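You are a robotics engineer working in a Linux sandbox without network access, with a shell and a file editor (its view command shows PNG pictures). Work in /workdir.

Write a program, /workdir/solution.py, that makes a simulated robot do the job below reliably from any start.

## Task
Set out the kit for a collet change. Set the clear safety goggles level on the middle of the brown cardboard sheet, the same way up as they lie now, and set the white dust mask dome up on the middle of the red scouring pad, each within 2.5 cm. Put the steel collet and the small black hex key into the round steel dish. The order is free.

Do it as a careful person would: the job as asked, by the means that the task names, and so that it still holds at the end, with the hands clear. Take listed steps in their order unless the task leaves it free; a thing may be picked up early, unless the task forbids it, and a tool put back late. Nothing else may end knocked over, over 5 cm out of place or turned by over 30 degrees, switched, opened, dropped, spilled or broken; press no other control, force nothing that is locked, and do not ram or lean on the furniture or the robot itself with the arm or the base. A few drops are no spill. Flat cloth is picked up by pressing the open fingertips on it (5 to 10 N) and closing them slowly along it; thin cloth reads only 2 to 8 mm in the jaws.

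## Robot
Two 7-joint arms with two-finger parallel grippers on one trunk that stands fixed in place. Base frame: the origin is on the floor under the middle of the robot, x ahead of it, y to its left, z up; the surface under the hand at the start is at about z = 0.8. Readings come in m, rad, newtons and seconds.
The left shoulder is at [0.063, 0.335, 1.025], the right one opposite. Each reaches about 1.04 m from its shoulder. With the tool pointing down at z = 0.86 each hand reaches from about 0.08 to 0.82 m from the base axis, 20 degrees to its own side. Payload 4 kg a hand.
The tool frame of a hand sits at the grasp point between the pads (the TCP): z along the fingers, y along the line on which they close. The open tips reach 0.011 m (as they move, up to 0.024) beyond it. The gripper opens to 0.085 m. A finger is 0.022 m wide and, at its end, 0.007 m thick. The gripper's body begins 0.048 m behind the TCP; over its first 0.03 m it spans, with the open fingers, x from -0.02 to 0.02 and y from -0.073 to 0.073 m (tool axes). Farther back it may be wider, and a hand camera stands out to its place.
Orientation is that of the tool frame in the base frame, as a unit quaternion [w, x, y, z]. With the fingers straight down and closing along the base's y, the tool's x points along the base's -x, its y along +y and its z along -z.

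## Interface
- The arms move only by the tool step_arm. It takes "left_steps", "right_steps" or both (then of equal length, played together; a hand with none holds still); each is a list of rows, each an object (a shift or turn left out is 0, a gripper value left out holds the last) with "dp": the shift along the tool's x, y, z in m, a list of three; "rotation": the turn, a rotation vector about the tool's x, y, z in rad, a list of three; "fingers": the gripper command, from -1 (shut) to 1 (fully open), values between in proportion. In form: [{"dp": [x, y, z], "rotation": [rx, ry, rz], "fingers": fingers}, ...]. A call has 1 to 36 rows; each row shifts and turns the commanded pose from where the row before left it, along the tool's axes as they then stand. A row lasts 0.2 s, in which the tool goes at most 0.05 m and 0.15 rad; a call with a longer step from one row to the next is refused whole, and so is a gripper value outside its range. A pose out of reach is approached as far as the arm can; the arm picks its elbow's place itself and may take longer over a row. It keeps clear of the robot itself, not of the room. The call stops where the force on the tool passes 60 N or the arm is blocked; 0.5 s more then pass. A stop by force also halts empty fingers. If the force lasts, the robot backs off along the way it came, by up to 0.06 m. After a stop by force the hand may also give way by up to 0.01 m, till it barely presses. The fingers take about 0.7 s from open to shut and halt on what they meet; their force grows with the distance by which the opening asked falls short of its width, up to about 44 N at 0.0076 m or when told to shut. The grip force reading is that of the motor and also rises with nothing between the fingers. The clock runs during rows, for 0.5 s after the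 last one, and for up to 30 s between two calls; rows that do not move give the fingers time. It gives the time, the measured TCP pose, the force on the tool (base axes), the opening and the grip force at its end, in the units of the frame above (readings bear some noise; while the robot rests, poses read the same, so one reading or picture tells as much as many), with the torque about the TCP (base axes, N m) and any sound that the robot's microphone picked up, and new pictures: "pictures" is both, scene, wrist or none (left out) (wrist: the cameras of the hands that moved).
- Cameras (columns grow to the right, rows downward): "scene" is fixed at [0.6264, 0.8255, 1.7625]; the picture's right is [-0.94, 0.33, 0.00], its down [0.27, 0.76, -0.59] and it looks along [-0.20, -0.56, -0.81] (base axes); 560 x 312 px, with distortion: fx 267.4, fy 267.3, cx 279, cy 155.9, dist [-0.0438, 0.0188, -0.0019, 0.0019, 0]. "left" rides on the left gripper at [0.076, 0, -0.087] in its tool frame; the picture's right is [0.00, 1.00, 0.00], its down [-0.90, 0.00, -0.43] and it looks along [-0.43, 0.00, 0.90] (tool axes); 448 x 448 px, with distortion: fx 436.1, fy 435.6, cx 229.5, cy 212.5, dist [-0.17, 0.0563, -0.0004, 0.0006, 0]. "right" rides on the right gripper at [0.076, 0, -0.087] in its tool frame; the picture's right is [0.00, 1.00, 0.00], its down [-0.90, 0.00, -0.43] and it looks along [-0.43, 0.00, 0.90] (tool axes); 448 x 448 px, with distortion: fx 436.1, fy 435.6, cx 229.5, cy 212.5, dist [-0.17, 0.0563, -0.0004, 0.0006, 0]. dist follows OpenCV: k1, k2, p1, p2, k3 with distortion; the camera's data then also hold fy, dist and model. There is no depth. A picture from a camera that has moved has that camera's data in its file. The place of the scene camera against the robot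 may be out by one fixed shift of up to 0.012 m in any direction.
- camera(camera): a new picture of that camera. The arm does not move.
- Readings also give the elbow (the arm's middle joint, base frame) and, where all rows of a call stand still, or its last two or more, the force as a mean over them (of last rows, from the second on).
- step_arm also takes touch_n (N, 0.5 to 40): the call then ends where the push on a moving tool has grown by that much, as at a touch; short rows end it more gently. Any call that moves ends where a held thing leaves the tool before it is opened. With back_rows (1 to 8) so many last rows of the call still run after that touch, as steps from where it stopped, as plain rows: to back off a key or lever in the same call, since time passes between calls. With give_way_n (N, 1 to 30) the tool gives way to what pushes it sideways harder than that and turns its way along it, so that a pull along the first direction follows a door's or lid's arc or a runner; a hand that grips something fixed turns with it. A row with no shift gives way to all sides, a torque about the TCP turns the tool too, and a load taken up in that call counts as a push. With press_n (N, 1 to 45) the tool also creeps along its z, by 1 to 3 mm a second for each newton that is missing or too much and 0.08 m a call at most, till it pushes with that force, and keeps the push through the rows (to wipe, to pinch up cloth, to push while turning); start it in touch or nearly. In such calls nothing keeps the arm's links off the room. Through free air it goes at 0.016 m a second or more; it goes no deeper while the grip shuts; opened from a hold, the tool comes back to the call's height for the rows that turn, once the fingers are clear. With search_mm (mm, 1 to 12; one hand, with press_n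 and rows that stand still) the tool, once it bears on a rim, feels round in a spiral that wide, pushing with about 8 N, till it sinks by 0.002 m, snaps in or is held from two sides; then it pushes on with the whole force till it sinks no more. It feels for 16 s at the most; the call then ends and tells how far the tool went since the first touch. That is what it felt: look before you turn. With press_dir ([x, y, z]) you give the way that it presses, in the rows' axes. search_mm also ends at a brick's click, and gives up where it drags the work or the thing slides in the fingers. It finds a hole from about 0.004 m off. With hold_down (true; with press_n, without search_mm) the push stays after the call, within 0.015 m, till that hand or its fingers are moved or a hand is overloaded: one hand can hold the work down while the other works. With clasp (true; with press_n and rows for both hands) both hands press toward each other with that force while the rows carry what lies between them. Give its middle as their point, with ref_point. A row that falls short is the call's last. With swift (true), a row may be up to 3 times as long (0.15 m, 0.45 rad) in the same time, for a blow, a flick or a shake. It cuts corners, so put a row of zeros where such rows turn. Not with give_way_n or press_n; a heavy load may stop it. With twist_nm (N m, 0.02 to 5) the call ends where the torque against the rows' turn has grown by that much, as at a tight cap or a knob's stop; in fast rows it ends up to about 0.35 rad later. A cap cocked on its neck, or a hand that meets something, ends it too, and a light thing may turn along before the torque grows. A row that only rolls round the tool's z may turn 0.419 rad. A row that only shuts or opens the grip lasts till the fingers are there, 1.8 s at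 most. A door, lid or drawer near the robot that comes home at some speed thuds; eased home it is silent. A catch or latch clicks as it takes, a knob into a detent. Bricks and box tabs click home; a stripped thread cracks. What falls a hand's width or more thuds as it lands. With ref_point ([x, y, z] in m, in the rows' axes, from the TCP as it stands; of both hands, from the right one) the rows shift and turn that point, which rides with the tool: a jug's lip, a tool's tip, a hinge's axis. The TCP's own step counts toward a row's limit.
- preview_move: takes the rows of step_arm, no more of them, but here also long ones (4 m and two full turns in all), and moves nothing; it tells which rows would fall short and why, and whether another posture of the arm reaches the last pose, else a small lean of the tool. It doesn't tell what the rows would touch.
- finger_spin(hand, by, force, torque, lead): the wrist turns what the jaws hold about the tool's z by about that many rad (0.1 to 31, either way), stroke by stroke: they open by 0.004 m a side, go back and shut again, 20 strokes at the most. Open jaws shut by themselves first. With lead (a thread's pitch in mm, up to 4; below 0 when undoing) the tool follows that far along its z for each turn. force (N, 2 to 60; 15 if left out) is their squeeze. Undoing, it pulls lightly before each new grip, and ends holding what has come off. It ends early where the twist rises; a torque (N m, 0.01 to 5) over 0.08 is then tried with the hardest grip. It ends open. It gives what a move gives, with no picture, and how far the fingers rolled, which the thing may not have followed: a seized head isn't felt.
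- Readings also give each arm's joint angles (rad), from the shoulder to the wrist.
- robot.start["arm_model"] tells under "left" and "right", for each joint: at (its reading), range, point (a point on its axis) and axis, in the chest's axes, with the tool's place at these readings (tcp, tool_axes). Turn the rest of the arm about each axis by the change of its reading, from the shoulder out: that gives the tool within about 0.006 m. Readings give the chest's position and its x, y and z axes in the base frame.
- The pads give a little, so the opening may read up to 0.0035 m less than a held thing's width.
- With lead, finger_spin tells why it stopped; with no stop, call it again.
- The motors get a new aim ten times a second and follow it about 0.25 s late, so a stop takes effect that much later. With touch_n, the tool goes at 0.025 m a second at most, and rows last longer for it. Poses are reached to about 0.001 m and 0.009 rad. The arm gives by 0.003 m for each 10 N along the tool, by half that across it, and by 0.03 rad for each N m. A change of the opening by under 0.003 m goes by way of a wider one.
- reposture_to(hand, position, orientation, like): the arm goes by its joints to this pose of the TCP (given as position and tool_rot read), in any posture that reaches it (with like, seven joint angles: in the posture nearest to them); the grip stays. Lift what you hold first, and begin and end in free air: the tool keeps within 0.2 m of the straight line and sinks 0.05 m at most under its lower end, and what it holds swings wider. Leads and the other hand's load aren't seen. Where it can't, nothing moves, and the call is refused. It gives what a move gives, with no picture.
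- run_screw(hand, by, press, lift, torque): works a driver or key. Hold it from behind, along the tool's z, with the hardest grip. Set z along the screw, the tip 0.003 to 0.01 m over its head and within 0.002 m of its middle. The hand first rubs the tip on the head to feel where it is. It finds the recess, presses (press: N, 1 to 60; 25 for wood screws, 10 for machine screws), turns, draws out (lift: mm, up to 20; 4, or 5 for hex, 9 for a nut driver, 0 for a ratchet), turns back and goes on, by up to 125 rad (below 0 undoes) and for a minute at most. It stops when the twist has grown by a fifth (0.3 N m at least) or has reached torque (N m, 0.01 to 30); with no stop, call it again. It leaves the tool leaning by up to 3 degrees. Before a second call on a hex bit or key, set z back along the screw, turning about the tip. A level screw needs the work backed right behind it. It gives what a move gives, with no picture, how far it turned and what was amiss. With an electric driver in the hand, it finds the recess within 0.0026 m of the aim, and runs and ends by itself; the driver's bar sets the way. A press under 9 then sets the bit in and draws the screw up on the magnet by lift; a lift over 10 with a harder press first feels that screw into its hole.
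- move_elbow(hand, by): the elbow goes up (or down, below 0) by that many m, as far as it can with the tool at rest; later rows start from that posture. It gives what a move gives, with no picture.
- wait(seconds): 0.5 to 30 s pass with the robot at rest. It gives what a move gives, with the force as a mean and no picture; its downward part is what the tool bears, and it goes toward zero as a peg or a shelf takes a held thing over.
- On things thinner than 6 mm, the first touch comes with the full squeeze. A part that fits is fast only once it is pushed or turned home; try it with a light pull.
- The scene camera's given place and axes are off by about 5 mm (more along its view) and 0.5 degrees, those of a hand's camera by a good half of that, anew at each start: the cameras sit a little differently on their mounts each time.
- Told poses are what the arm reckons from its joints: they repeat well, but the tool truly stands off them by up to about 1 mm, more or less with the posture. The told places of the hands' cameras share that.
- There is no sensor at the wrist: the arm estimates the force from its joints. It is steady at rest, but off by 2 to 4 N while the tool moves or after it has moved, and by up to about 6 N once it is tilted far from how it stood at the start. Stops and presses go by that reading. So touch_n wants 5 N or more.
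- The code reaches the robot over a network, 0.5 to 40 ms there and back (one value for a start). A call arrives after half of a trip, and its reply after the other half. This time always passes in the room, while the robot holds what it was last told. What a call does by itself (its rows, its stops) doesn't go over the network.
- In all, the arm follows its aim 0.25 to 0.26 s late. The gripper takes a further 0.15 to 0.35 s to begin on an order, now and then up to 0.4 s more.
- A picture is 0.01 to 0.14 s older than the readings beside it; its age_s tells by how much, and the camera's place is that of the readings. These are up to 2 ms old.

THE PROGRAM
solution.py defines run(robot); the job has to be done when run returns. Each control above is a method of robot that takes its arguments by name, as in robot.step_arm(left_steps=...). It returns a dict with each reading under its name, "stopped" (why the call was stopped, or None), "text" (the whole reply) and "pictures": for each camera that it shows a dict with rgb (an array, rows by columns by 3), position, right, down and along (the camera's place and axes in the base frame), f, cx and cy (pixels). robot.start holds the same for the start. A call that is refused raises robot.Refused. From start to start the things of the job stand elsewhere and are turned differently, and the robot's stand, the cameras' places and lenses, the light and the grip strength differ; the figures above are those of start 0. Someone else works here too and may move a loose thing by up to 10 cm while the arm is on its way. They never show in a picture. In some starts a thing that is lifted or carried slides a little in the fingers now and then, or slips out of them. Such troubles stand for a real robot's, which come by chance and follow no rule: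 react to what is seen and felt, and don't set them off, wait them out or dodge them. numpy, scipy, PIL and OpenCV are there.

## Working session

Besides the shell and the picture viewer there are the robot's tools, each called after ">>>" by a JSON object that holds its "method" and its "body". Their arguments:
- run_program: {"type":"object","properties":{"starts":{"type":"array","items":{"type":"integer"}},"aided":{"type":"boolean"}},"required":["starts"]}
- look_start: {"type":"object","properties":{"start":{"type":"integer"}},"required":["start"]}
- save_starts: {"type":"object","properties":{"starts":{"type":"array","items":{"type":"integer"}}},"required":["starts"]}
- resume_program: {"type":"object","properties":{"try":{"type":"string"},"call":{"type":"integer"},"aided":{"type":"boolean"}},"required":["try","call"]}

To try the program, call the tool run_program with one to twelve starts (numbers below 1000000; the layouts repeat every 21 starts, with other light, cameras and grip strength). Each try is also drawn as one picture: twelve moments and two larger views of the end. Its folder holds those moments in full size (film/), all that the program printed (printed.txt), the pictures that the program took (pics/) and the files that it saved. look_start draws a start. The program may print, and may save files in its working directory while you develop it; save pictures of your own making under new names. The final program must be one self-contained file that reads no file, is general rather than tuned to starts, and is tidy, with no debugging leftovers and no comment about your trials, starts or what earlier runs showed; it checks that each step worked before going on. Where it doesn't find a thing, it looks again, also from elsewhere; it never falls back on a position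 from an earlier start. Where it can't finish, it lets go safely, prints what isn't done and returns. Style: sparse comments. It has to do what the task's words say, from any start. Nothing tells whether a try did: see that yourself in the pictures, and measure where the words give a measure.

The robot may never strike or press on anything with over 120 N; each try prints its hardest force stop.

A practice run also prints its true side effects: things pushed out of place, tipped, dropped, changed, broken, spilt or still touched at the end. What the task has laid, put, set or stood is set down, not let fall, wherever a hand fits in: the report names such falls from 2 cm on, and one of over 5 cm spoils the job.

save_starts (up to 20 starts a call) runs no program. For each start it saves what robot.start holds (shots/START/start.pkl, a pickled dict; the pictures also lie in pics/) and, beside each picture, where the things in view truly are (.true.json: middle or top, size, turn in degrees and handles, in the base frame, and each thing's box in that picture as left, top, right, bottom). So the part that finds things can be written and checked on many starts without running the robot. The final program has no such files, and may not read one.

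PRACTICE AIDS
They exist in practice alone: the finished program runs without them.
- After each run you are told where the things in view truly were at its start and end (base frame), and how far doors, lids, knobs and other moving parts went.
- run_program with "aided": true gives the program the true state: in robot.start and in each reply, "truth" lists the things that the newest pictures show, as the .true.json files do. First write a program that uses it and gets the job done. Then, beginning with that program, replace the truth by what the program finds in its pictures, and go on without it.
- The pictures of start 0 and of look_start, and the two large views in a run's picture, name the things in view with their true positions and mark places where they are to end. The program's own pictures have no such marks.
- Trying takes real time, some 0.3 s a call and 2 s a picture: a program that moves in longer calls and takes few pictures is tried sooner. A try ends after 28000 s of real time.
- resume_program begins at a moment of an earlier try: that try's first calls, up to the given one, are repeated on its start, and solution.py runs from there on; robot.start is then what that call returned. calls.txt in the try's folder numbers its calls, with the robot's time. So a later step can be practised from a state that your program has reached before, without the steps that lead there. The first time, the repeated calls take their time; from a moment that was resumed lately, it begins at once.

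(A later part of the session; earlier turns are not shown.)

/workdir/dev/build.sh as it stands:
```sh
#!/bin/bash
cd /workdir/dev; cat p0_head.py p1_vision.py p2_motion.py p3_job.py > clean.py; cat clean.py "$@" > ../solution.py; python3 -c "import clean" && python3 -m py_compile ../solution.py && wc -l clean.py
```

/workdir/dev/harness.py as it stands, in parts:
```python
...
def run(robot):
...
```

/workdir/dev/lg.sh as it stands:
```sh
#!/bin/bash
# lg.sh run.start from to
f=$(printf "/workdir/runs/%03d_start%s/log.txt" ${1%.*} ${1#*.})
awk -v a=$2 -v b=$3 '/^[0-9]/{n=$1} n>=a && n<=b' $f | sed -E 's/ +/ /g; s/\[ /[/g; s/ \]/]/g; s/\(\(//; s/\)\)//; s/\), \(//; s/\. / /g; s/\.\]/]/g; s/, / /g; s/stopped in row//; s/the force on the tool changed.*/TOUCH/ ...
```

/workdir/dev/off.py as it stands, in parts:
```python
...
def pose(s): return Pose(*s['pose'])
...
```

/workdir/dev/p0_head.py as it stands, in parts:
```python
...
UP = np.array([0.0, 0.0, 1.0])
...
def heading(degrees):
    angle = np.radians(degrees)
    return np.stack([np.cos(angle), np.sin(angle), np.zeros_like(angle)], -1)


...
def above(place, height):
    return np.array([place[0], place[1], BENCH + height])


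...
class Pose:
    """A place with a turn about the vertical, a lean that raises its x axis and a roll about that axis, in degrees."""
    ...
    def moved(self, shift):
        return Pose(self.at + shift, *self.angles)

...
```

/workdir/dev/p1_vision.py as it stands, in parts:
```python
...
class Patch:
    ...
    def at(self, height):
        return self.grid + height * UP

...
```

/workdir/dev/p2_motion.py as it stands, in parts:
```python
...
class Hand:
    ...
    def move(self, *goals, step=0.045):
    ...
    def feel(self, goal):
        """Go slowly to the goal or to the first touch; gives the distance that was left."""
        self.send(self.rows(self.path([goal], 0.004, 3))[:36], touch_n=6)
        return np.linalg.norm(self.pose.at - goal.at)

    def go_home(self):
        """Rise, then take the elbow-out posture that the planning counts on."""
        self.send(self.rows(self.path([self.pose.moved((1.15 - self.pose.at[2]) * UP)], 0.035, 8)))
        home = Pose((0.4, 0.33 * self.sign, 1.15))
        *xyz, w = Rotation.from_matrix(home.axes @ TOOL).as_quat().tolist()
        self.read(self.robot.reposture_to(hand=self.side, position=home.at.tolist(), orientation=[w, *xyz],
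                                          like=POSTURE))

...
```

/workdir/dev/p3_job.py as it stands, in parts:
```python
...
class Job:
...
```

View /workdir/runs/011_start3/film.png

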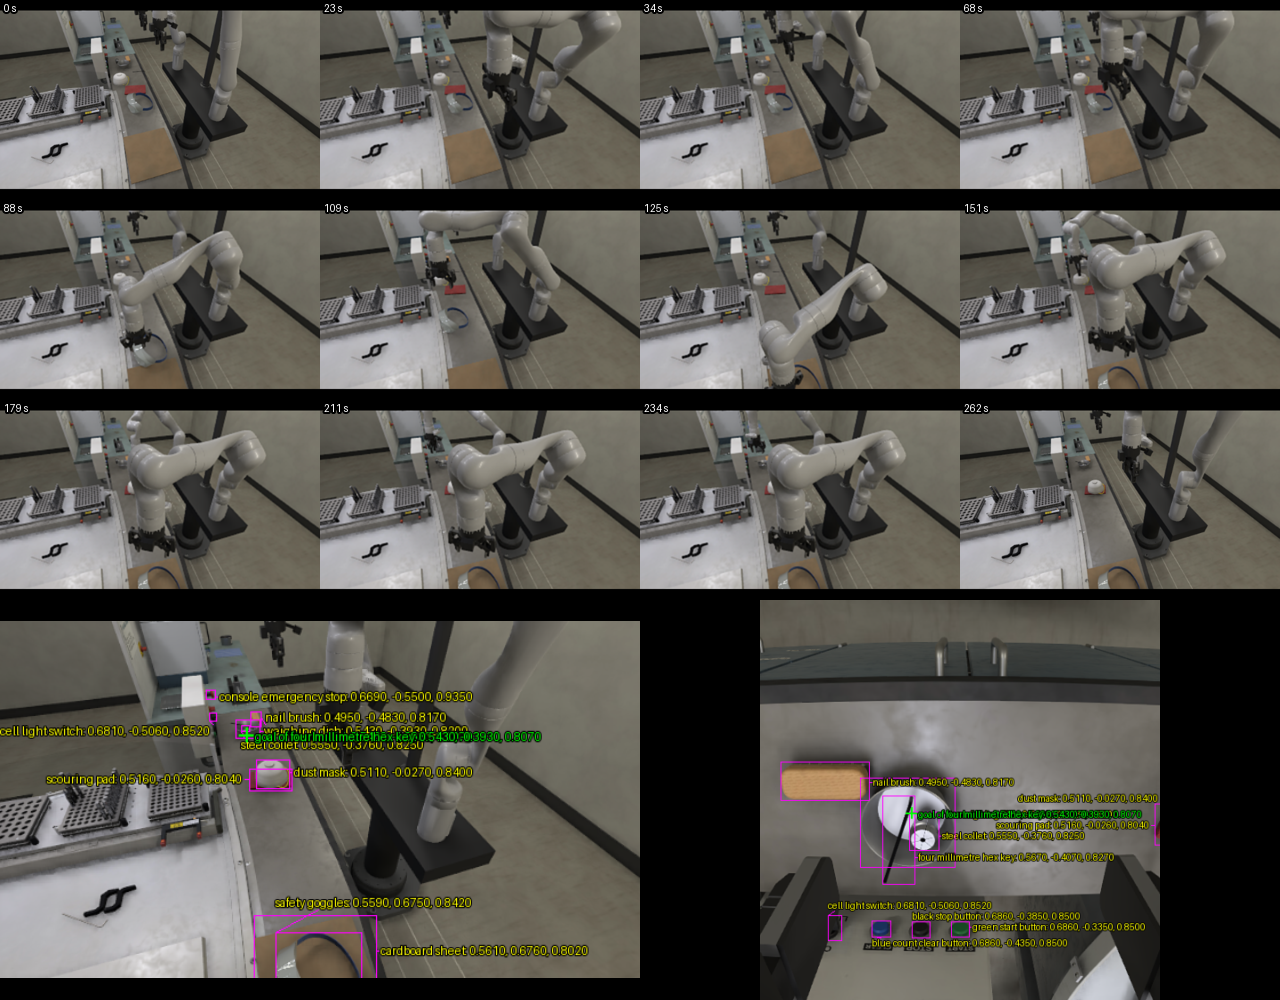

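```bash
cd /workdir/dev; ./lg.sh 11.1 36 215 150 | grep -v "choose ree\|pic#.*inspect\|look_twice\|aim>travel\|withdraw" | cut -c1-150 | sed -E 's/ q3,7 [-0-9.]+ [-0-9.]+//'
```

```text
 find_goggles goggles 0.96 [0.579 0.14  0.8][14. 0. 0] ERR [-1 0.3] 3.3 
 choose m to grasp the goggles cost 0.02 [0.524 0.126 0.86] [104 0 0]
40 t80 l deliver>pick>grip 1 [0.5544 0.1032 1.0346] [15 0 -0] w 0.0745 0.1 F [1.3 0.2 0.3] 
41 t84 l deliver>pick>travel 16 [0.5237 0.1262 0.9053] [104 0 -20] w 0.0745 0.1 F [0.3 -0.5 -0.6] 
42 pic#15 deliver>pick>confirm>look
 find_goggles goggles 0.99 [0.577 0.114 0.8][342. 0. 0] ERR [-3 -26] -29.3 
!! the goggles has moved
 find_slab sheet 0.90 [0.52  0.424 0.8][82. 0. 0] ERR [-0.2 0.5] 
 find_goggles goggles 0.89 [0.58  0.142 0.8][13. 0. 0] ERR [-0.1 2.1] 1.6 
 choose m to grasp the goggles cost 0.00 [0.524 0.13 0.86] [103 0 0]
52 t95 l deliver>pick>grip 1 [0.6171 0.1144 1.0346] [105 -0 -0] w 0.0745 0.2 F [1.0 -1.2 0.9] 
53 t97 l deliver>pick>travel 7 [0.5242 0.13 0.9048] [102 -0 -20] w 0.0745 0.0 F [-0.2 -0.5 -0.1] 
54 pic#18 deliver>pick>confirm>look
 find_goggles goggles 0.99 [0.577 0.116 0.8][340. 0. 0] ERR [-3 -24.2] -30.8 
!! the goggles has moved
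 find_slab sheet 0.90 [0.52  0.425 0.8][82. 0. 0] ERR [-0.2 0.7] 
 find_goggles goggles 0.89 [0.58  0.142 0.8][12. 0. 0] ERR [-0 2.4] 1.1 
 choose m to grasp the goggles cost 0.00 [0.524 0.13 0.86] [102 0 0]
64 t109 l deliver>pick>grip 1 [0.6183 0.1162 1.0342] [105 0 -0] w 0.0745 0.0 F [0.7 -0.5 -0.7] 
65 t111 l deliver>pick>travel 7 [0.5238 0.13 0.9055] [102 0 -20] w 0.0745 0.0 F [0.6 0.5 -1.0] 
66 pic#21 deliver>pick>confirm>look
 find_goggles goggles 0.99 [0.577 0.115 0.8][340. 0. 0] ERR [-2.9 -24.7] -30.6 
!! the goggles has moved
 find_slab sheet 0.90 [0.52  0.425 0.8][82. 0. 0] ERR [-0.3 0.6] 
 find_goggles goggles 0.89 [0.58  0.143 0.8][13. 0. 0] ERR [0.2 2.7] 1.8 
 choose m to grasp the goggles cost 0.00 [0.525 0.13 0.86] [103 0 0]
76 t122 l deliver>pick>grip 1 [0.6178 0.1159 1.0348] [105 0 0] w 0.0745 0.1 F [2.1 -0.4 -0.9] 
77 t124 l deliver>pick>travel 7 [0.5249 0.1303 0.9044] [103 -0 -20] w 0.0745 0.0 F [0.8 2.8 0.3] 
78 pic#24 deliver>pick>confirm>look
 find_goggles goggles 0.99 [0.579 0.144 0.8][13. 0. 0] ERR [-1.3 4] 2.4 
79 t125 l deliver>pick 3 [0.5252 0.13 0.9058] [103 -0 -0] w 0.0745 0.0 F [0.1 -1.4 0.2] 
80 t128 l deliver>pick>feel 12 [0.5245 0.1297 0.8596] [103 -0 -0] w 0.0745 0.1 F [1.0 1.6 0.9] 
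81 t130 l deliver>pick>grip 1 [0.5248 0.1298 0.86] [103 -0 -0] w 0.0445 30.6 F [2.2 0.5 1.6] 
82 t131 l deliver>pick 3 [0.5248 0.1303 0.8799] [103 -0 -0] w 0.0445 30.5 F [-0.1 -0.1 -0.7] 
 TRUE safety goggles [0.58 0.142 0.837] -> [0.58 0.142 0.857] yaw -77.0 tilt 1 [0.819 0.896]
 choose o set down the goggles cost 0.00 [0.464 0.412 0.865] [103 -0 -0]
84 t135 l deliver>place>hover>travel 17 [0.4633 0.4122 0.8813] [103 -0 -0] w 0.0445 29.6 F [2.1 -0.6 -0.7] 
 TRUE safety goggles [0.58 0.142 0.857] -> [0.519 0.424 0.856] yaw -81.0 tilt 0 [0.817 0.894]
85 t137 l deliver>place>set_down>feel 5 [0.4646 0.4111 0.8676] [103 0 -0] w 0.0445 30.4 F [0.6 -1.6 1.0]  5 (left hand): TOUCH
 TRUE safety goggles [0.519 0.424 0.856] -> [0.521 0.423 0.842] yaw -81.0 tilt 0 [0.804 0.881]
 find_slab sheet 0.64 [0.52  0.424 0.8][82. 0. 0] ERR [0.1 0.3] 
 find_goggles goggles 0.79 [0.521 0.426 0.8][9. 0. 0] ERR [0.1 2.7] -0.4 
 find_goggles goggles 0.81 [0.521 0.425 0.805][10. 0. 0] ERR [-0.4 1.8] 0.7 
 find_slab pad 0.87 [0.574 -0.059 0.8][156. 0. 0] ERR [0 -1.1] 
 find_mask mask 0.88 [0.522 -0.226 0.8][0. 0. 0] ERR [0.9 0.1] 
 choose room to grasp the mask cost 0.00 [0.522 -0.226 0.88] [0 0 0]
102 t155 r deliver>pick>grip 1 [0.509 -0.2562 0.9779] [0 -0 0] w 0.0452 0.1 F [1.0 -0.1 -3.3] 
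103 t156 r deliver>pick>travel 5 [0.5219 -0.2255 0.9113] [-0 -0 0] w 0.0452 0.1 F [-0.5 0.1 -1.9] 
104 pic#29 deliver>pick>confirm>look
 find_mask mask 0.81 [0.522 -0.226 0.8][0. 0. 0] ERR [0.6 -0] 
105 t157 r deliver>pick 1 [0.5226 -0.2267 0.912] [-0 -0 0] w 0.0452 0.0 F [-0.3 0.4 -1.7] 
106 t160 r deliver>pick>feel 11 [0.5228 -0.2249 0.877] [0 0 -0] w 0.0452 0.0 F [-0.1 1.3 -0.6]  11 (right hand): TOUCH
107 t161 r deliver>pick 1 [0.5219 -0.2258 0.8796] [0 0 -0] w 0.0452 0.1 F [0.5 2.0 -2.0] 
108 t163 r deliver>pick>grip 1 [0.5227 -0.2256 0.8807] [0 -0 0] w 0.0285 3.2 F [2.2 2.0 1.1] 
109 t165 r deliver>pick 4 [0.5223 -0.2254 0.9043] [0 -0 0] w 0.0273 0.1 F [-0.4 1.1 -1.7]  4 (right hand): the held thing left the t
!! the right hand  4 (right hand): the held thing left the tool; the commanded pose is now the measured one
!! the mask isn't in the fingers
 find_slab pad 0.87 [0.574 -0.059 0.8][156. 0. 0] ERR [0.3 -1.3] 
 find_mask mask 0.87 [0.521 -0.225 0.8][0. 0. 0] ERR [0.8 -0.5] 
 choose room to grasp the mask cost 0.00 [0.521 -0.225 0.88] [0 0 0]
120 t176 r deliver>pick>grip 1 [0.5051 -0.2561 0.9777] [-0 0 0] w 0.0452 0.0 F [1.2 0.4 -4.1] 
121 t177 r deliver>pick>travel 5 [0.5213 -0.2252 0.911] [-0 -0 -0] w 0.0452 0.1 F [-0.7 0.9 -1.2] 
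122 pic#32 deliver>pick>confirm>look
 find_mask mask 0.80 [0.521 -0.225 0.8][0. 0. 0] ERR [0.8 0] 
123 t178 r deliver>pick 1 [0.5213 -0.2253 0.9125] [-0 -0 -0] w 0.0452 0.1 F [0.3 0.6 -1.1] 
124 t181 r deliver>pick>feel 11 [0.5221 -0.2251 0.8763] [-0 0 0] w 0.0452 0.1 F [0.0 0.9 -1.4]  11 (right hand): TOUCH
125 t182 r deliver>pick 1 [0.5217 -0.2252 0.8777] [-0 0 0] w 0.0452 0.0 F [-0.1 0.6 -2.2] 
126 t183 r deliver>pick>grip 1 [0.5221 -0.2239 0.8806] [-0 0 0] w 0.0296 11.4 F [-1.3 0.9 1.3] 
127 t185 r deliver>pick 4 [0.5218 -0.225 0.9031] [-0 0 0] w 0.0289 4.4 F [1.5 1.4 -2.2] 
 TRUE dust mask [0.524 -0.224 0.832] -> [0.524 -0.226 0.854] yaw -90.0 tilt 1 [0.822 0.887]
 choose m to set down the mask cost 0.00 [0.575 -0.058 0.89] [-0 0 0]
129 t188 r deliver>place>hover>travel 11 [0.5749 -0.0586 0.9074] [0 0 0] w 0.0285 3.6 F [-0.4 -0.9 -2.1] 
 TRUE dust mask [0.524 -0.226 0.854] -> [0.577 -0.06 0.858] yaw -90.0 tilt 1 [0.826 0.891]
130 pic#33 deliver>place>look
 find_slab pad 0.54 [0.571 -0.06  0.8][154. 0. 0] ERR [-3 -1.7] 
131 t190 r deliver>place>set_down>feel 6 [0.5725 -0.0581 0.8886] [0 0 0] w 0.0285 4.4 F [2.5 0.7 1.7] 
 TRUE dust mask [0.577 -0.06 0.858] -> [0.575 -0.06 0.84] yaw -90.0 tilt 1 [0.807 0.872]
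 find_slab pad 0.56 [0.573 -0.06  0.8][156. 0. 0] ERR [-0.2 -0.7] 
 find_mask mask 0.82 [0.576 -0.06  0.8][0. 0. 0] ERR [5.7 0.9] 
 find_mask mask 0.88 [0.572 -0.061 0.809][0. 0. 0] ERR [1.1 -0.3] 
 find_dish dish 0.80 [0.627 -0.463 0.8][0. 0. 0] ERR [-0.8 0.1] 
 find_key key 0.91 [0.407 -0.346 0.802][78. 0. 0] ERR [0.2 0 0] 1.1 
 choose room to grasp the key cost 0.23 [0.408 -0.341 0.824] [-282 0 0]
150 t210 r deliver>pick>grip 1 [0.4138 -0.3163 0.9416] [-15 0 -0] w 0.016 0.1 F [1.3 0.2 -3.7] 
151 t218 r deliver>pick>travel 36 [0.4079 -0.3408 0.8562] [78 0 0] w 0.016 0.1 F [0.5 0.8 -0.4] 
152 pic#39 deliver>pick>confirm>look
 follow_key key 0.93 [0.408 -0.346 0.802][78. 0. 0] ERR [1.4 -0.2 0] 1.1 
153 t219 r deliver>pick 1 [0.4094 -0.3403 0.8569] [78 -0 0] w 0.016 0.2 F [1.0 2.7 -1.8] 
154 t222 r deliver>pick>feel 11 [0.4093 -0.3414 0.8245] [78 -0 -0] w 0.016 0.1 F [0.2 -0.5 -1.7]  11 (right hand): TOUCH
155 t223 r deliver>pick 1 [0.4092 -0.3414 0.8245] [78 -0 -0] w 0.016 0.1 F [0.1 0.0 -2.6] 
156 t224 r deliver>pick>grip 1 [0.4093 -0.3414 0.8247] [78 0 -0] w 0.0039 27.3 F [1.3 0.3 -1.3] 
157 t225 r deliver>pick 3 [0.4087 -0.3416 0.8433] [78 0 -0] w 0.0031 1.1 F [2.6 1.1 -1.1] 
!! the key isn't in the fingers
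!! the key isn't in the fingers
 find_dish dish 0.65 [0.631 -0.462 0.8][0. 0. 0] ERR [3.4 1.4] 
 find_key key 0.93 [0.411 -0.344 0.802][77. 0. 0] ERR [1.9 1.4 0] 0.2 
 choose room to grasp the key cost 0.15 [0.412 -0.339 0.824] [-283 0 0]
170 t240 r deliver>pick>grip 1 [0.3804 -0.3328 0.9403] [60 0 -0] w 0.0164 0.1 F [0.8 -0.2 -1.3] 
171 t242 r deliver>pick>travel 5 [0.412 -0.3395 0.8563] [77 -0 0] w 0.0164 0.1 F [1.1 -0.5 -2.8] 
 TRUE four millimetre hex key [0.42 -0.349 0.802] -> [0.439 -0.406 0.802] yaw 77.0 tilt 0 [0.8 0.804]
172 pic#43 deliver>pick>confirm>look
 TRUE four millimetre hex key [0.439 -0.406 0.802] -> [0.44 -0.409 0.802] yaw 77.0 tilt 0 [0.8 0.804]
 follow_key key 0.23 [0.406 -0.343 0.802][77. 0. 0] ERR [-23 62.5 0] 0.2 
!! the key has moved
 find_dish dish 0.61 [0.631 -0.463 0.8][0. 0. 0] ERR [3.2 -0.2] 
 find_key key 0.61 [0.431 -0.406 0.802][76. 0. 90] ERR [-10.5 4 -11.8] 0.2 
 find_key key 0.95 [0.433 -0.405 0.802][77. 0. 0] ERR [3.1 2.3 0] 0.8 
 find_key key 0.95 [0.432 -0.406 0.802][77. 0. 0] ERR [1.9 1.5 0] 0.8 
 choose room to grasp the key cost 0.15 [0.433 -0.401 0.824] [-283 0 0]
194 t265 r deliver>pick>grip 1 [0.4052 -0.392 0.9425] [60 0 0] w 0.0164 0.2 F [2.3 -0.1 -0.9] 
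195 t266 r deliver>pick>travel 5 [0.4326 -0.4008 0.8566] [77 -0 0] w 0.0164 0.1 F [3.0 0.7 -1.6] 
196 pic#51 deliver>pick>confirm>look
 follow_key key 0.95 [0.431 -0.406 0.802][77. 0. 0] ERR [1.4 1.7 0] 0.8 
197 t267 r deliver>pick 1 [0.4326 -0.4007 0.8569] [77 0 0] w 0.0164 0.0 F [2.9 0.5 -1.6] 
198 t270 r deliver>pick>feel 11 [0.4327 -0.4011 0.8242] [77 -0 0] w 0.016 0.0 F [0.6 1.3 0.0]  11 (right hand): TOUCH
199 t271 r deliver>pick 1 [0.4327 -0.401 0.8242] [77 -0 0] w 0.0164 0.0 F [0.6 0.7 -0.7] 
200 t272 r deliver>pick>grip 1 [0.4327 -0.401 0.8243] [77 -0 0] w 0.0039 27.4 F [0.4 0.7 -0.7] 
201 t273 r deliver>pick 3 [0.432 -0.4011 0.8432] [77 -0 0] w 0.0039 27.0 F [2.0 0.3 -2.8] 
 TRUE four millimetre hex key [0.443 -0.411 0.802] -> [0.442 -0.411 0.821] yaw 77.0 tilt 0 [0.819 0.823]
202 pic#52 deliver>pick>look
 find_held_key key 0.91 [-0.005 -0.002 -0.022][-0. -0. -0] ERR [1.8 0.6 -0.1] 0.0 (([-0.005 0  -0.022]) ([-0. -0. 0]))
 choose om to set down the key cost 0.44 [0.612 -0.452 0.849] [-280 26 -24]
204 t276 r deliver>place>hover>travel 12 [0.5656 -0.4352 0.8801] [79 9 -18] w 0.0 23.3 F [2.4 1.9 -0.7]  10 (right hand): the held 
 TRUE four millimetre hex key [0.442 -0.411 0.821] -> [0.563 -0.432 0.802] yaw 67.0 tilt 180 [0.8 0.804]
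!! the right hand  10 (right hand): the held thing left the tool; the commanded pose is now the measured one
!! the key isn't in the fingers
 find_dish dish 0.58 [0.631 -0.461 0.8][0. 0. 0] ERR [2.6 1.8] 
 find_dish dish 0.88 [0.632 -0.463 0.8][0. 0. 0] ERR [4.2 0.2] 
```

```bash
cd /workdir/dev; cat > lg.sh <<'EOF'
#!/bin/bash
# lg.sh run.start from to [width] [all]
f=$(printf "/workdir/runs/%03d_start%s/log.txt" ${1%.*} ${1#*.})
skip="choose ree\|look_twice [0-9]\|aim>travel\|withdraw"; [ -n "$5" ] && skip="zzzz"
awk -v a=$2 -v b=$3 '/^[0-9]/{n=$1} n>=a && n<=b' $f | grep -v "$skip" | sed -E 's/ +/ /g; s/\[ /[/g; s/ \]/]/g; s/\(\(//; s/\)\)//; s/\), \(//; s/\. / /g; s/\.\]/]/g; s/, / /g; s/stopped in row//; s/\((left|right) hand\): //; s/the force on the tool changed.*/TOUCH/; s/ q3,7 [-0-9.]+ [-0-9.]+//; s/deliver>//; s/(pic#[0-9]+).*/\1/; s/([[ -])0\./\1./g' | cut -c1-${4:-170} | sed -e ':a' -e '/pic#[0-9]*$/{N;s/\n/ /;ba' -e '}'
EOF
for s in 3 4 6; do echo == $s; ./lg.sh 11.$s 0 500 130 | grep -A18 "grasp the mask" | grep -v "travel 5\|confirm" | sed -n '5,40p'; done
```

```text
== 3
95 t149 r pick>feel 11 [.6022 -.1763 .8776] [-0 -0 0] w .0452 .1 F [2.1 .0 1.2]  11 TOUCH
96 t150 r pick 1 [.6028 -.1762 .8804] [-0 -0 0] w .0452 .0 F [1.4 .3 1.1] 
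97 t151 r pick>grip 1 [.6027 -.1761 .8809] [-0 -0 0] w .0288 7.4 F [.9 1.1 .2] 
98 t153 r pick 4 [.6022 -.1766 .9051] [-0 -0 -0] w .0284 1.9 F [1.4 .5 .0] 
 TRUE dust mask [.601 -.176 .832] -> [.6 -.176 .856] yaw 76.0 tilt 0 [.824 .888]
 choose m to set down the mask cost .00 [.513 -.028 .89] [-0 -0 0]
100 t156 r place>hover>travel 11 [.5126 -.0281 .9081] [0 -0 0] w .0284 2.6 F [1.1 -.4 -.7] 
 TRUE dust mask [.6 -.176 .856] -> [.511 -.027 .859] yaw 76.0 tilt 0 [.827 .891]
101 pic#25  find_slab pad .50 [.512 -.027 .8][168. . 0] ERR [-3.7 -1] 
102 t158 r place>set_down>feel 6 [.5128 -.027 .8896] [0 -0 0] w .0288 2.4 F [1.3 .8 .9]  6 TOUCH
 TRUE dust mask [.511 -.027 .859] -> [.511 -.027 .84] yaw 76.0 tilt 1 [.808 .873]
108 pic#26  find_slab pad .52 [.513 -.028 .8][168. . 0] ERR [-2.9 -2.4] 
111 pic#27  find_mask mask .81 [.517 -.027 .8][. . 0] ERR [2.4 1.1] 
 find_mask mask .85 [.512 -.028 .809][. . 0] ERR [-2.1 -.4] 
== 4
70 t111 r pick>feel 11 [.4709 -.1725 .8769] [-0 0 0] w .0451 .4 F [-.6 -1.1 .2]  11 TOUCH
71 t111 r pick 1 [.471 -.1725 .8789] [-0 0 0] w .0451 .1 F [-.3 1.1 .7] 
72 t112 r pick>grip 1 [.4714 -.1724 .8805] [-0 -0 0] w .0304 11.0 F [-1.8 -.3 2.9] 
73 t114 r pick 4 [.471 -.1725 .9043] [-0 -0 0] w .0285 2.3 F [-2.1 .7 .5] 
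 TRUE dust mask [.475 -.171 .831] -> [.475 -.171 .855] yaw -90.0 tilt 0 [.824 .887]
 choose m to set down the mask cost .00 [.531 -.014 .89] [-0 -0 0]
75 t117 r place>hover>travel 11 [.53 -.0141 .9063] [-0 -0 0] w .0282 1.9 F [-.3 .6 -.5] 
 TRUE dust mask [.475 -.171 .855] -> [.534 -.013 .857] yaw -90.0 tilt 0 [.826 .889]
76 pic#21  find_slab pad .52 [.529 -.014 .8][76. . 0] ERR [-2.8 -1.5] 
77 t118 r place>set_down>feel 5 [.5297 -.0139 .8895] [-0 -0 0] w .0282 2.8 F [-2.6 3.0 2.9] 
 TRUE dust mask [.534 -.013 .857] -> [.534 -.013 .84] yaw -90.0 tilt 0 [.809 .872]
83 pic#22  find_slab pad .58 [.529 -.015 .8][76. . 0] ERR [-3.2 -1] 
86 pic#23  find_mask mask .84 [.535 -.013 .8][. . 0] ERR [4.1 0] 
 find_mask mask .88 [.53  -.014 .809][. . 0] ERR [-.4 -1.3] 
== 6
82 t113 r pick>feel 11 [.5404 -.176 .8771] [-0 -0 -0] w .0451 .5 F [.9 -1.8 1.6]  11 TOUCH
83 t114 r pick 1 [.5404 -.1761 .8795] [0 -0 -0] w .0451 .0 F [1.3 -.5 -.1] 
84 t116 r pick>grip 1 [.5411 -.1768 .8806] [0 0 -0] w .0294 7.6 F [.7 -3.9 3.7] 
85 t118 r pick 4 [.5408 -.1762 .9047] [0 0 0] w .0275 .0 F [1.5 -1.8 -.7]  4 the held thing left the tool; the commanded pose is n
 TRUE dust mask [.538 -.175 .831] -> [.535 -.18 .831] yaw 106.0 tilt 0 [.8 .863]
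!! the right hand  4 the held thing left the tool; the commanded pose is now the measured one
!! the mask isn't in the fingers
91 pic#24  find_slab pad .86 [.461 .03  .8][76. . 0] ERR [-1.3 .5] 
94 pic#25  find_mask mask .90 [.538 -.178 .8][. . 0] ERR [-.3 .6] 
 choose room to grasp the mask cost .00 [.538 -.178 .88] [0 0 0]
96 t129 r pick>grip 1 [.5245 -.2064 .9762] [-0 -0 0] w .0448 .2 F [1.9 -1.7 -.3] 
98 pic#26  find_mask mask .81 [.538 -.179 .8][. . 0] ERR [-.5 .2] 
99 t131 r pick 1 [.5383 -.1791 .9121] [0 -0 0] w .0448 .0 F [.4 -2.4 .2] 
100 t134 r pick>feel 11 [.5383 -.1792 .8777] [0 0 -0] w .0448 .0 F [1.2 -1.5 .4]  11 TOUCH
101 t134 r pick 1 [.5383 -.1789 .8806] [0 0 -0] w .0448 .0 F [1.0 -.8 -.5] 
102 t136 r pick>grip 1 [.5383 -.1791 .8811] [0 0 -0] w .0307 15.0 F [1.2 -.7 .2] 
103 t137 r pick 4 [.5386 -.1795 .9056] [0 0 -0] w .0288 2.4 F [.4 -1.4 -.4] 
 TRUE dust mask [.535 -.18 .832] -> [.536 -.18 .856] yaw 106.0 tilt 0 [.824 .888]
 choose m to set down the mask cost .00 [.461 .029 .89] [0 0 -0]
105 t140 r place>hover>travel 14 [.4622 .0297 .9077] [0 0 -0] w .0285 2.0 F [.4 -2.3 .8] 
 TRUE dust mask [.536 -.18 .856] -> [.459 .029 .858] yaw 106.0 tilt 0 [.827 .89]
106 pic#27  find_slab pad .50 [.46  .029 .8][76. . 0] ERR [-2.2 .4] 
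107 t142 r place>set_down>feel 5 [.4604 .029 .8899] [0 0 -0] w .0288 2.1 F [.7 -2.6 2.3] 
 TRUE dust mask [.459 .029 .858] -> [.458 .028 .84] yaw 106.0 tilt 0 [.809 .872]
113 pic#28  find_slab pad .57 [.461 .03  .8][76. . 0] ERR [-1.5 .8] 
116 pic#29  find_mask mask .82 [.464 .031 .8][. . 0] ERR [4.1 1.8] 
 find_mask mask .89 [.46  .029 .809][. . 0] ERR [-.4 .5] 
```

```bash
cd /workdir/dev; cat > x2.py <<'EOF'

def _run(p):
    job=Job(p); h=job.right
    for hh in job.hands: hh.go_home()
    def true():
        t=_T['dust mask']; return np.array(t['centre'])-0.0035*heading(t['yaw']+90), t
    c,t=true()
    h.move(Pose(above(c,0.115)))
    for up,grip,off in product((0.001,0.0025),(0.017,0.021,0.0245),((0,0.002),(0.002,0),(-0.002,-0.002))):
        try:
            h.grip(0.045)
            c,t=true(); g=Pose(above(c+[*off,0],0.0795))
            h.move(g.moved(0.02*UP))
            h.feel(g.moved(-0.009*UP)); z0=h.pose.at[2]
            h.move(h.pose.moved(up*UP)); h.grip(grip); a=(h.opening,h.squeeze); z1=h.pose.at[2]
            h.move(h.pose.moved(0.025*UP),step=0.007); b=(h.opening,h.squeeze)
            h.move(h.pose.moved([0,0.02,0]),h.pose,h.pose,h.pose,h.pose,h.pose,step=0.02)
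            c2,t=true(); _print(up,grip,off,'z',z0,z1,a,b,(h.opening,h.squeeze),((c2-c)*1000).round(0),t['tilt'])
        except Setback as e:
            _print(up,grip,off,'z',z0,z1,a,'SLIP')
        h.move(Pose([*g.at[:2],z1+0.001]),step=0.007); h.grip(0.045); h.move(h.pose.moved(0.02*UP))
EOF
./build.sh harness.py x2.py; ./lg.sh 11.4 86 260 140
```

```text
1101 clean.py
86 pic#23  find_mask mask .84 [.535 -.013 .8][. . 0] ERR [4.1 0] 
 find_mask mask .88 [.53  -.014 .809][. . 0] ERR [-.4 -1.3] 
89 pic#24  find_dish dish .90 [.558 -.459 .8][. . 0] ERR [-3.3 1.1] 
92 pic#25 94 pic#26  find_key key .94 [.427 -.268 .802][354. . 0] ERR [-1.2 -0 0] -.5 
 choose room to grasp the key cost .09 [.432 -.269 .824] [-6 0 0]
96 t138 r pick>grip 1 [.4395 -.2407 .9417] [-30 0 -0] w .016 .0 F [-.5 1.6 2.0] 
97 t140 r pick>travel 6 [.4315 -.2688 .856] [-6 -0 -0] w .016 .0 F [-1.9 -.3 .9] 
98 pic#27  follow_key key .94 [.427 -.269 .802][354. . 0] ERR [-1.3 -.8 0] -.5 
99 t141 r pick 1 [.4324 -.2698 .8572] [-6 0 0] w .016 .2 F [-2.8 .2 .3] 
100 t143 r pick>feel 11 [.4306 -.2695 .824] [-6 0 0] w .016 .1 F [-2.3 -.1 1.6]  11 TOUCH
101 t144 r pick 1 [.4308 -.2695 .824] [-6 0 0] w .016 .0 F [-1.4 -.2 1.2] 
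102 t145 r pick>grip 1 [.4308 -.2695 .824] [-6 -0 0] w .0038 39.3 F [-3.1 .5 -.4] 
103 t147 r pick 3 [.4309 -.2696 .8426] [-6 -0 0] w .0038 38.7 F [-3.2 -.2 -.5] 
 TRUE four millimetre hex key [.426 -.28 .802] -> [.426 -.28 .821] yaw -5.0 tilt 0 [.819 .823]
104 pic#28  find_held_key key .91 [-.004 .001 -.022][. . -6] ERR [-1.3 -.1 .7] -.4 (([-.004 -0  -.022]) ([. . -0]))
 choose om to set down the key cost .27 [.568 -.449 .85] [-20 26 0]
106 t150 r place>hover>travel 15 [.4946 -.3501 .8524] [-12 5 -0] w .0 32.9 F [-2.3 1.4 -1.5]  9 the held thing left the tool; the commanded 
 TRUE four millimetre hex key [.426 -.28 .82] -> [.443 -.298 .802] yaw -5.0 tilt 0 [.8 .804]
!! the right hand  9 the held thing left the tool; the commanded pose is now the measured one
!! the key isn't in the fingers
112 pic#29  find_dish dish .91 [.558 -.459 .8][. . 0] ERR [-3.1 1] 
115 pic#30 117 pic#31  find_key key .59 [.443 -.288 .802][-3. . 90] ERR [-.7 10.2 -11.8] 1.8 
120 pic#32 122 pic#33  find_key key .94 [.443 -.286 .802][355. . 0] ERR [-1.8 .3 0] .3 
125 pic#34 127 pic#35  find_key key .94 [.444 -.287 .802][355. . 0] ERR [-1.4 -.5 0] .2 
 choose room to grasp the key cost .09 [.449 -.287 .824] [-5 0 0]
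129 t172 r pick>grip 1 [.4554 -.2588 .9417] [-30 -0 0] w .016 .1 F [-2.1 .6 .7] 
130 t174 r pick>travel 6 [.4487 -.2871 .8568] [-5 0 0] w .016 .0 F [-1.7 .9 .1] 
131 pic#36  follow_key key .94 [.443 -.288 .802][355. . 0] ERR [-1.5 -1.2 0] .2 
132 t175 r pick 1 [.4487 -.2879 .8566] [-5 0 -0] w .016 .1 F [-2.3 -.2 -.5] 
133 t178 r pick>feel 11 [.4488 -.288 .8241] [-5 -0 -0] w .016 .1 F [-3.3 -1.9 .0]  11 TOUCH
134 t178 r pick 1 [.449 -.2882 .8241] [-5 -0 -0] w .016 .1 F [-2.9 -2.2 -1.3] 
135 t180 r pick>grip 1 [.449 -.2882 .8241] [-5 -0 -0] w .0038 38.5 F [-3.3 -2.1 -2.6] 
136 t181 r pick 3 [.4488 -.2883 .843] [-5 -0 -0] w .0038 39.9 F [-2.4 .4 -.6] 
 TRUE four millimetre hex key [.443 -.298 .802] -> [.442 -.299 .821] yaw -5.0 tilt 0 [.819 .823]
137 pic#37  find_held_key key .92 [-.005 0  -.022][-. -. -1] ERR [-.7 -.5 .2] .1 (([-.005 0  -.022]) ([-. . 0]))
 choose om to set down the key cost .27 [.57 -.45 .851] [-20 26 -0]
139 t185 r place>hover>travel 14 [.5752 -.4519 .8888] [-20 13 0] w .0038 39.2 F [-.6 -.4 .2] 
 TRUE four millimetre hex key [.442 -.299 .82] -> [.571 -.462 .865] yaw -20.0 tilt 15 [.85 .88]
140 pic#38  find_dish dish .76 [.558 -.459 .8][. . 0] ERR [-3.1 .7] 
 find_held_key key .91 [-.006 -0  -.022][-. 1. 0] ERR [-1.3 -.5 .7] -.0 (([-.005 0  -.022]) ([-. . 0]))
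141 t188 r place>set_down>feel 10 [.5702 -.4493 .8524] [-20 26 -0] w .0038 39.1 F [-2.8 .5 3.4] 
 TRUE four millimetre hex key [.571 -.462 .865] -> [.571 -.461 .829] yaw -20.0 tilt 28 [.804 .855]
 TRUE four millimetre hex key [.571 -.461 .829] -> [.571 -.461 .827] yaw -19.0 tilt 24 [.804 .85]
147 pic#39  find_dish dish .83 [.558 -.46  .8][. . 0] ERR [-2.8 .5] 
150 pic#40 152 pic#41  find_key key .92 [.576 -.451 .823][-20. 29. -21] ERR [-1.4 .5 -.5] -.9 
 find_key key .92 [.576 -.451 .823][-20. 29. -21] ERR [-1.2 .4 -.6] -.9 
155 pic#42  find_dish dish .83 [.558 -.46  .8][. . 0] ERR [-2.8 .4] 
158 pic#43 160 pic#44  find_collet collet .93 [.523 -.307 .821][. . 0] ERR [-2 -.4] 
 choose om to grasp the collet cost .02 [.523 -.307 .846] [-30 0 0]
162 t208 r pick>grip 1 [.5396 -.2842 .9421] [-30 -0 -0] w .0483 .0 F [.0 .4 .5] 
163 t210 r pick>travel 5 [.5234 -.307 .8778] [-30 -0 -0] w .0483 .1 F [-3.3 -.2 -.1] 
164 pic#45  find_collet collet .85 [.524 -.308 .821][. . 0] ERR [-1 -1.2] 
165 t210 r pick 1 [.5235 -.309 .8781] [-30 0 0] w .0483 .2 F [-1.5 -1.3 .3] 
166 t213 r pick>feel 9 [.5241 -.3074 .8454] [-30 0 -0] w .0483 .1 F [-3.0 -1.1 -.5] 
167 t214 r pick>grip 1 [.5242 -.3079 .8458] [-30 -0 -0] w .0323 42.7 F [-1.7 -.9 1.0] 
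168 t215 r pick 2 [.5244 -.308 .8583] [-30 -0 -0] w .0323 42.9 F [-1.5 .0 -1.8] 
 TRUE steel collet [.525 -.307 .821] -> [.525 -.307 .834] yaw -3.0 tilt 0 [.813 .855]
 choose to set down the collet cost .04 [.549 -.462 .85] [-15 -0 -0]
170 t219 r place>hover>travel 11 [.5487 -.4624 .8932] [-15 0 -0] w .0323 42.7 F [-3.0 -1.4 -1.8] 
 TRUE steel collet [.525 -.307 .833] -> [.55 -.462 .869] yaw 11.0 tilt 0 [.847 .89]
171 pic#46  find_dish dish .59 [.556 -.459 .8][. . 0] ERR [-4.7 .5] 
 TRUE steel collet [.55 -.462 .869] -> [.549 -.488 .949] yaw -3.0 tilt 0 [.928 .97]
174 pic#47  find_dish dish .73 [.559 -.46  .8][. . 0] ERR [-2.2 .1] 
 choose to set down the collet cost .04 [.55 -.463 .85] [-15 -0 -0]
176 t224 r place>hover>travel 7 [.5509 -.4617 .8948] [-15 0 -0] w .0323 43.2 F [-1.1 .2 -2.6] 
 TRUE steel collet [.55 -.488 .949] -> [.552 -.461 .87] yaw 11.0 tilt 0 [.849 .891]
177 pic#48  find_dish dish .57 [.556 -.459 .8][. . 0] ERR [-5.2 .8] 
 TRUE steel collet [.552 -.461 .87] -> [.551 -.489 .949] yaw -4.0 tilt 0 [.928 .97]
180 pic#49  find_dish dish .72 [.559 -.46  .8][. . 0] ERR [-1.5 -.1] 
 choose to set down the collet cost .04 [.551 -.463 .85] [-15 -0 -0]
182 t229 r place>hover>travel 7 [.5499 -.4625 .8951] [-15 0 -0] w .0323 42.8 F [-3.3 .7 -2.3] 
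 TRUE steel collet [.551 -.489 .949] -> [.551 -.462 .87] yaw 12.0 tilt 0 [.849 .892]
183 pic#50  find_dish dish .57 [.556 -.459 .8][. . 0] ERR [-4.5 .8] 
 TRUE steel collet [.551 -.462 .87] -> [.551 -.489 .949] yaw -7.0 tilt 0 [.928 .97]
186 pic#51  find_dish dish .71 [.558 -.46  .8][. . 0] ERR [-3.1 .4] 
 choose to set down the collet cost .04 [.549 -.462 .85] [-15 -0 -0]
188 t234 r place>hover>travel 7 [.5491 -.4628 .8952] [-15 0 -0] w .0323 42.7 F [-3.2 .6 -3.2] 
 TRUE steel collet [.551 -.489 .949] -> [.55 -.462 .87] yaw 8.0 tilt 0 [.849 .892]
189 pic#52  find_dish dish .57 [.556 -.459 .8][. . 0] ERR [-4.8 .5] 
 TRUE steel collet [.55 -.462 .87] -> [.55 -.488 .949] yaw -8.0 tilt 0 [.928 .97]
192 pic#53  find_dish dish .72 [.558 -.46  .8][. . 0] ERR [-2.8 .2] 
!! the collet doesn't come to rest over the dish
 choose to set down the collet cost .00 [.496 -.336 .848] [-30 -0 -0]
194 t239 r recover>hover>travel 12 [.4963 -.3365 .8575] [-30 0 -0] w .0323 42.5 F [-2.6 1.1 -.9] 
 TRUE steel collet [.55 -.488 .949] -> [.497 -.336 .833] yaw -8.0 tilt 0 [.812 .854]
195 t240 r recover>feel 3 [.4955 -.3364 .8475] [-30 -0 -0] w .0323 42.6 F [-1.2 -.6 -2.3] 
 TRUE steel collet [.497 -.336 .833] -> [.497 -.336 .823] yaw -7.0 tilt 0 [.802 .844]
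201 pic#54  find_dish dish .84 [.558 -.459 .8][. . 0] ERR [-2.6 .9] 
204 pic#55 206 pic#56  find_collet collet .92 [.495 -.336 .821][. . 0] ERR [-1.9 .3] 
 choose om to grasp the collet cost .03 [.495 -.336 .846] [-30 0 0]
208 t252 r pick>grip 1 [.5141 -.3128 .9415] [-30 0 -0] w .0483 .1 F [-.4 .8 .5] 
209 t254 r pick>travel 5 [.4947 -.3354 .8782] [-30 0 -0] w .0483 .1 F [-2.1 -.8 1.6] 
210 pic#57  find_collet collet .84 [.496 -.336 .821][. . 0] ERR [-1.4 -.5] 
211 t254 r pick 1 [.4959 -.337 .8777] [-30 -0 -0] w .0483 .1 F [-1.2 .1 1.5] 
212 t257 r pick>feel 8 [.4956 -.3365 .8457] [-30 -0 0] w .0483 .0 F [-2.3 -.3 -.4] 
213 t258 r pick>grip 1 [.4957 -.3366 .8459] [-30 -0 0] w .0323 43.1 F [-1.3 .5 -.3] 
214 t259 r pick 2 [.4956 -.3366 .8582] [-30 -0 0] w .0323 43.1 F [-1.9 .7 -2.9] 
 TRUE steel collet [.497 -.336 .821] -> [.497 -.336 .833] yaw -9.0 tilt 0 [.812 .854]
 choose to set down the collet cost .09 [.547 -.462 .85] [0 -0 0]
216 t263 r place>hover>travel 10 [.5461 -.4622 .8946] [0 0 0] w .032 42.1 F [-.5 .7 -3.1] 
 TRUE steel collet [.497 -.336 .833] -> [.548 -.461 .87] yaw 16.0 tilt 0 [.849 .891]
217 pic#58  find_dish dish .58 [.556 -.46  .8][. . 0] ERR [-4.6 -.1] 
 TRUE steel collet [.548 -.461 .87] -> [.55 -.488 .949] yaw -14.0 tilt 0 [.928 .97]
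220 pic#59  find_dish dish .72 [.559 -.46  .8][. . 0] ERR [-1.8 .2] 
 choose to set down the collet cost .05 [.55 -.463 .85] [-15 -0 0]
222 t268 r place>hover>travel 7 [.5507 -.4627 .8949] [-15 -0 0] w .032 42.6 F [-1.2 1.5 -1.3] 
 TRUE steel collet [.55 -.488 .949] -> [.552 -.462 .87] yaw 1.0 tilt 0 [.849 .891]
223 pic#60  find_dish dish .54 [.555 -.459 .8][. . 0] ERR [-5.9 .9] 
 TRUE steel collet [.552 -.462 .87] -> [.551 -.488 .949] yaw -14.0 tilt 0 [.928 .97]
226 pic#61  find_dish dish .72 [.559 -.46  .8][. . 0] ERR [-1.9 -.2] 
 choose to set down the collet cost .05 [.55 -.463 .85] [-15 -0 0]
228 t272 r place>hover>travel 7 [.5496 -.4627 .8944] [-15 -0 0] w .032 42.7 F [-2.0 -1.2 -.4] 
 TRUE steel collet [.551 -.488 .949] -> [.551 -.462 .869] yaw 1.0 tilt 0 [.848 .89]
229 pic#62  find_dish dish .56 [.556 -.459 .8][. . 0] ERR [-4.8 .7] 
 TRUE steel collet [.551 -.462 .87] -> [.551 -.49 .949] yaw -14.0 tilt 0 [.928 .971]
232 pic#63  find_dish dish .73 [.559 -.459 .8][. . 0] ERR [-2.5 .6] 
 choose to set down the collet cost .09 [.547 -.462 .85] [0 -0 0]
234 t277 r place>hover>travel 7 [.5471 -.4621 .8942] [0 -0 0] w .032 42.8 F [-3.0 .1 -.2] 
 TRUE steel collet [.551 -.489 .949] -> [.549 -.461 .869] yaw 16.0 tilt 0 [.848 .89]
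235 pic#64  find_dish dish .55 [.556 -.46  .8][. . 0] ERR [-4.5 .3] 
 TRUE steel collet [.549 -.461 .869] -> [.55 -.488 .949] yaw -14.0 tilt 0 [.928 .97]
238 pic#65  find_dish dish .72 [.558 -.46  .8][. . 0] ERR [-3.2 .4] 
!! the collet doesn't come to rest over the dish
 choose to set down the collet cost .00 [.496 -.337 .848] [-30 -0 0]
240 t283 r recover>hover>travel 12 [.4957 -.3367 .8581] [-30 -0 0] w .032 42.3 F [-.2 1.3 -2.3] 
 TRUE steel collet [.55 -.488 .949] -> [.497 -.336 .833] yaw -14.0 tilt 0 [.812 .854]
241 t284 r recover>feel 3 [.4949 -.3364 .8476] [-29 -0 0] w .032 43.0 F [-2.2 -.9 -.6] 
 TRUE steel collet [.497 -.336 .833] -> [.496 -.336 .823] yaw -14.0 tilt 0 [.802 .844]
247 pic#66  find_dish dish .84 [.559 -.459 .8][. . 0] ERR [-2.3 1.1] 
250 pic#67 252 pic#68  find_collet collet .91 [.495 -.336 .821][. . 0] ERR [-1.8 .2] 
 choose om to grasp the collet cost .04 [.495 -.336 .846] [-30 0 0]
254 t296 r pick>grip 1 [.5143 -.3119 .9415] [-30 -0 -0] w .0483 .1 F [-1.7 -.5 .1] 
255 t297 r pick>travel 5 [.4951 -.3362 .8777] [-30 -0 -0] w .0483 .0 F [-1.5 1.0 -.9] 
256 pic#69  find_collet collet .84 [.496 -.337 .821][. . 0] ERR [-1.4 -.8] 
257 t298 r pick 1 [.4961 -.3371 .8783] [-30 -0 0] w .0483 .0 F [-3.3 .4 1.7] 
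258 t300 r pick>feel 9 [.4949 -.3362 .8457] [-30 0 0] w .0483 .1 F [-.7 .5 .8] 
259 t302 r pick>grip 1 [.4947 -.3365 .8459] [-29 0 -0] w .0317 42.9 F [-2.5 1.6 .1] 
260 t303 r pick 2 [.4944 -.336 .8582] [-29 0 -0] w .0317 43.4 F [-.9 -.7 -2.3] 
 TRUE steel collet [.497 -.336 .821] -> [.496 -.336 .833] yaw -14.0 tilt 0 [.812 .854]
 choose to set down the collet cost .13 [.555 -.465 .85] [-14 0 -0]
```

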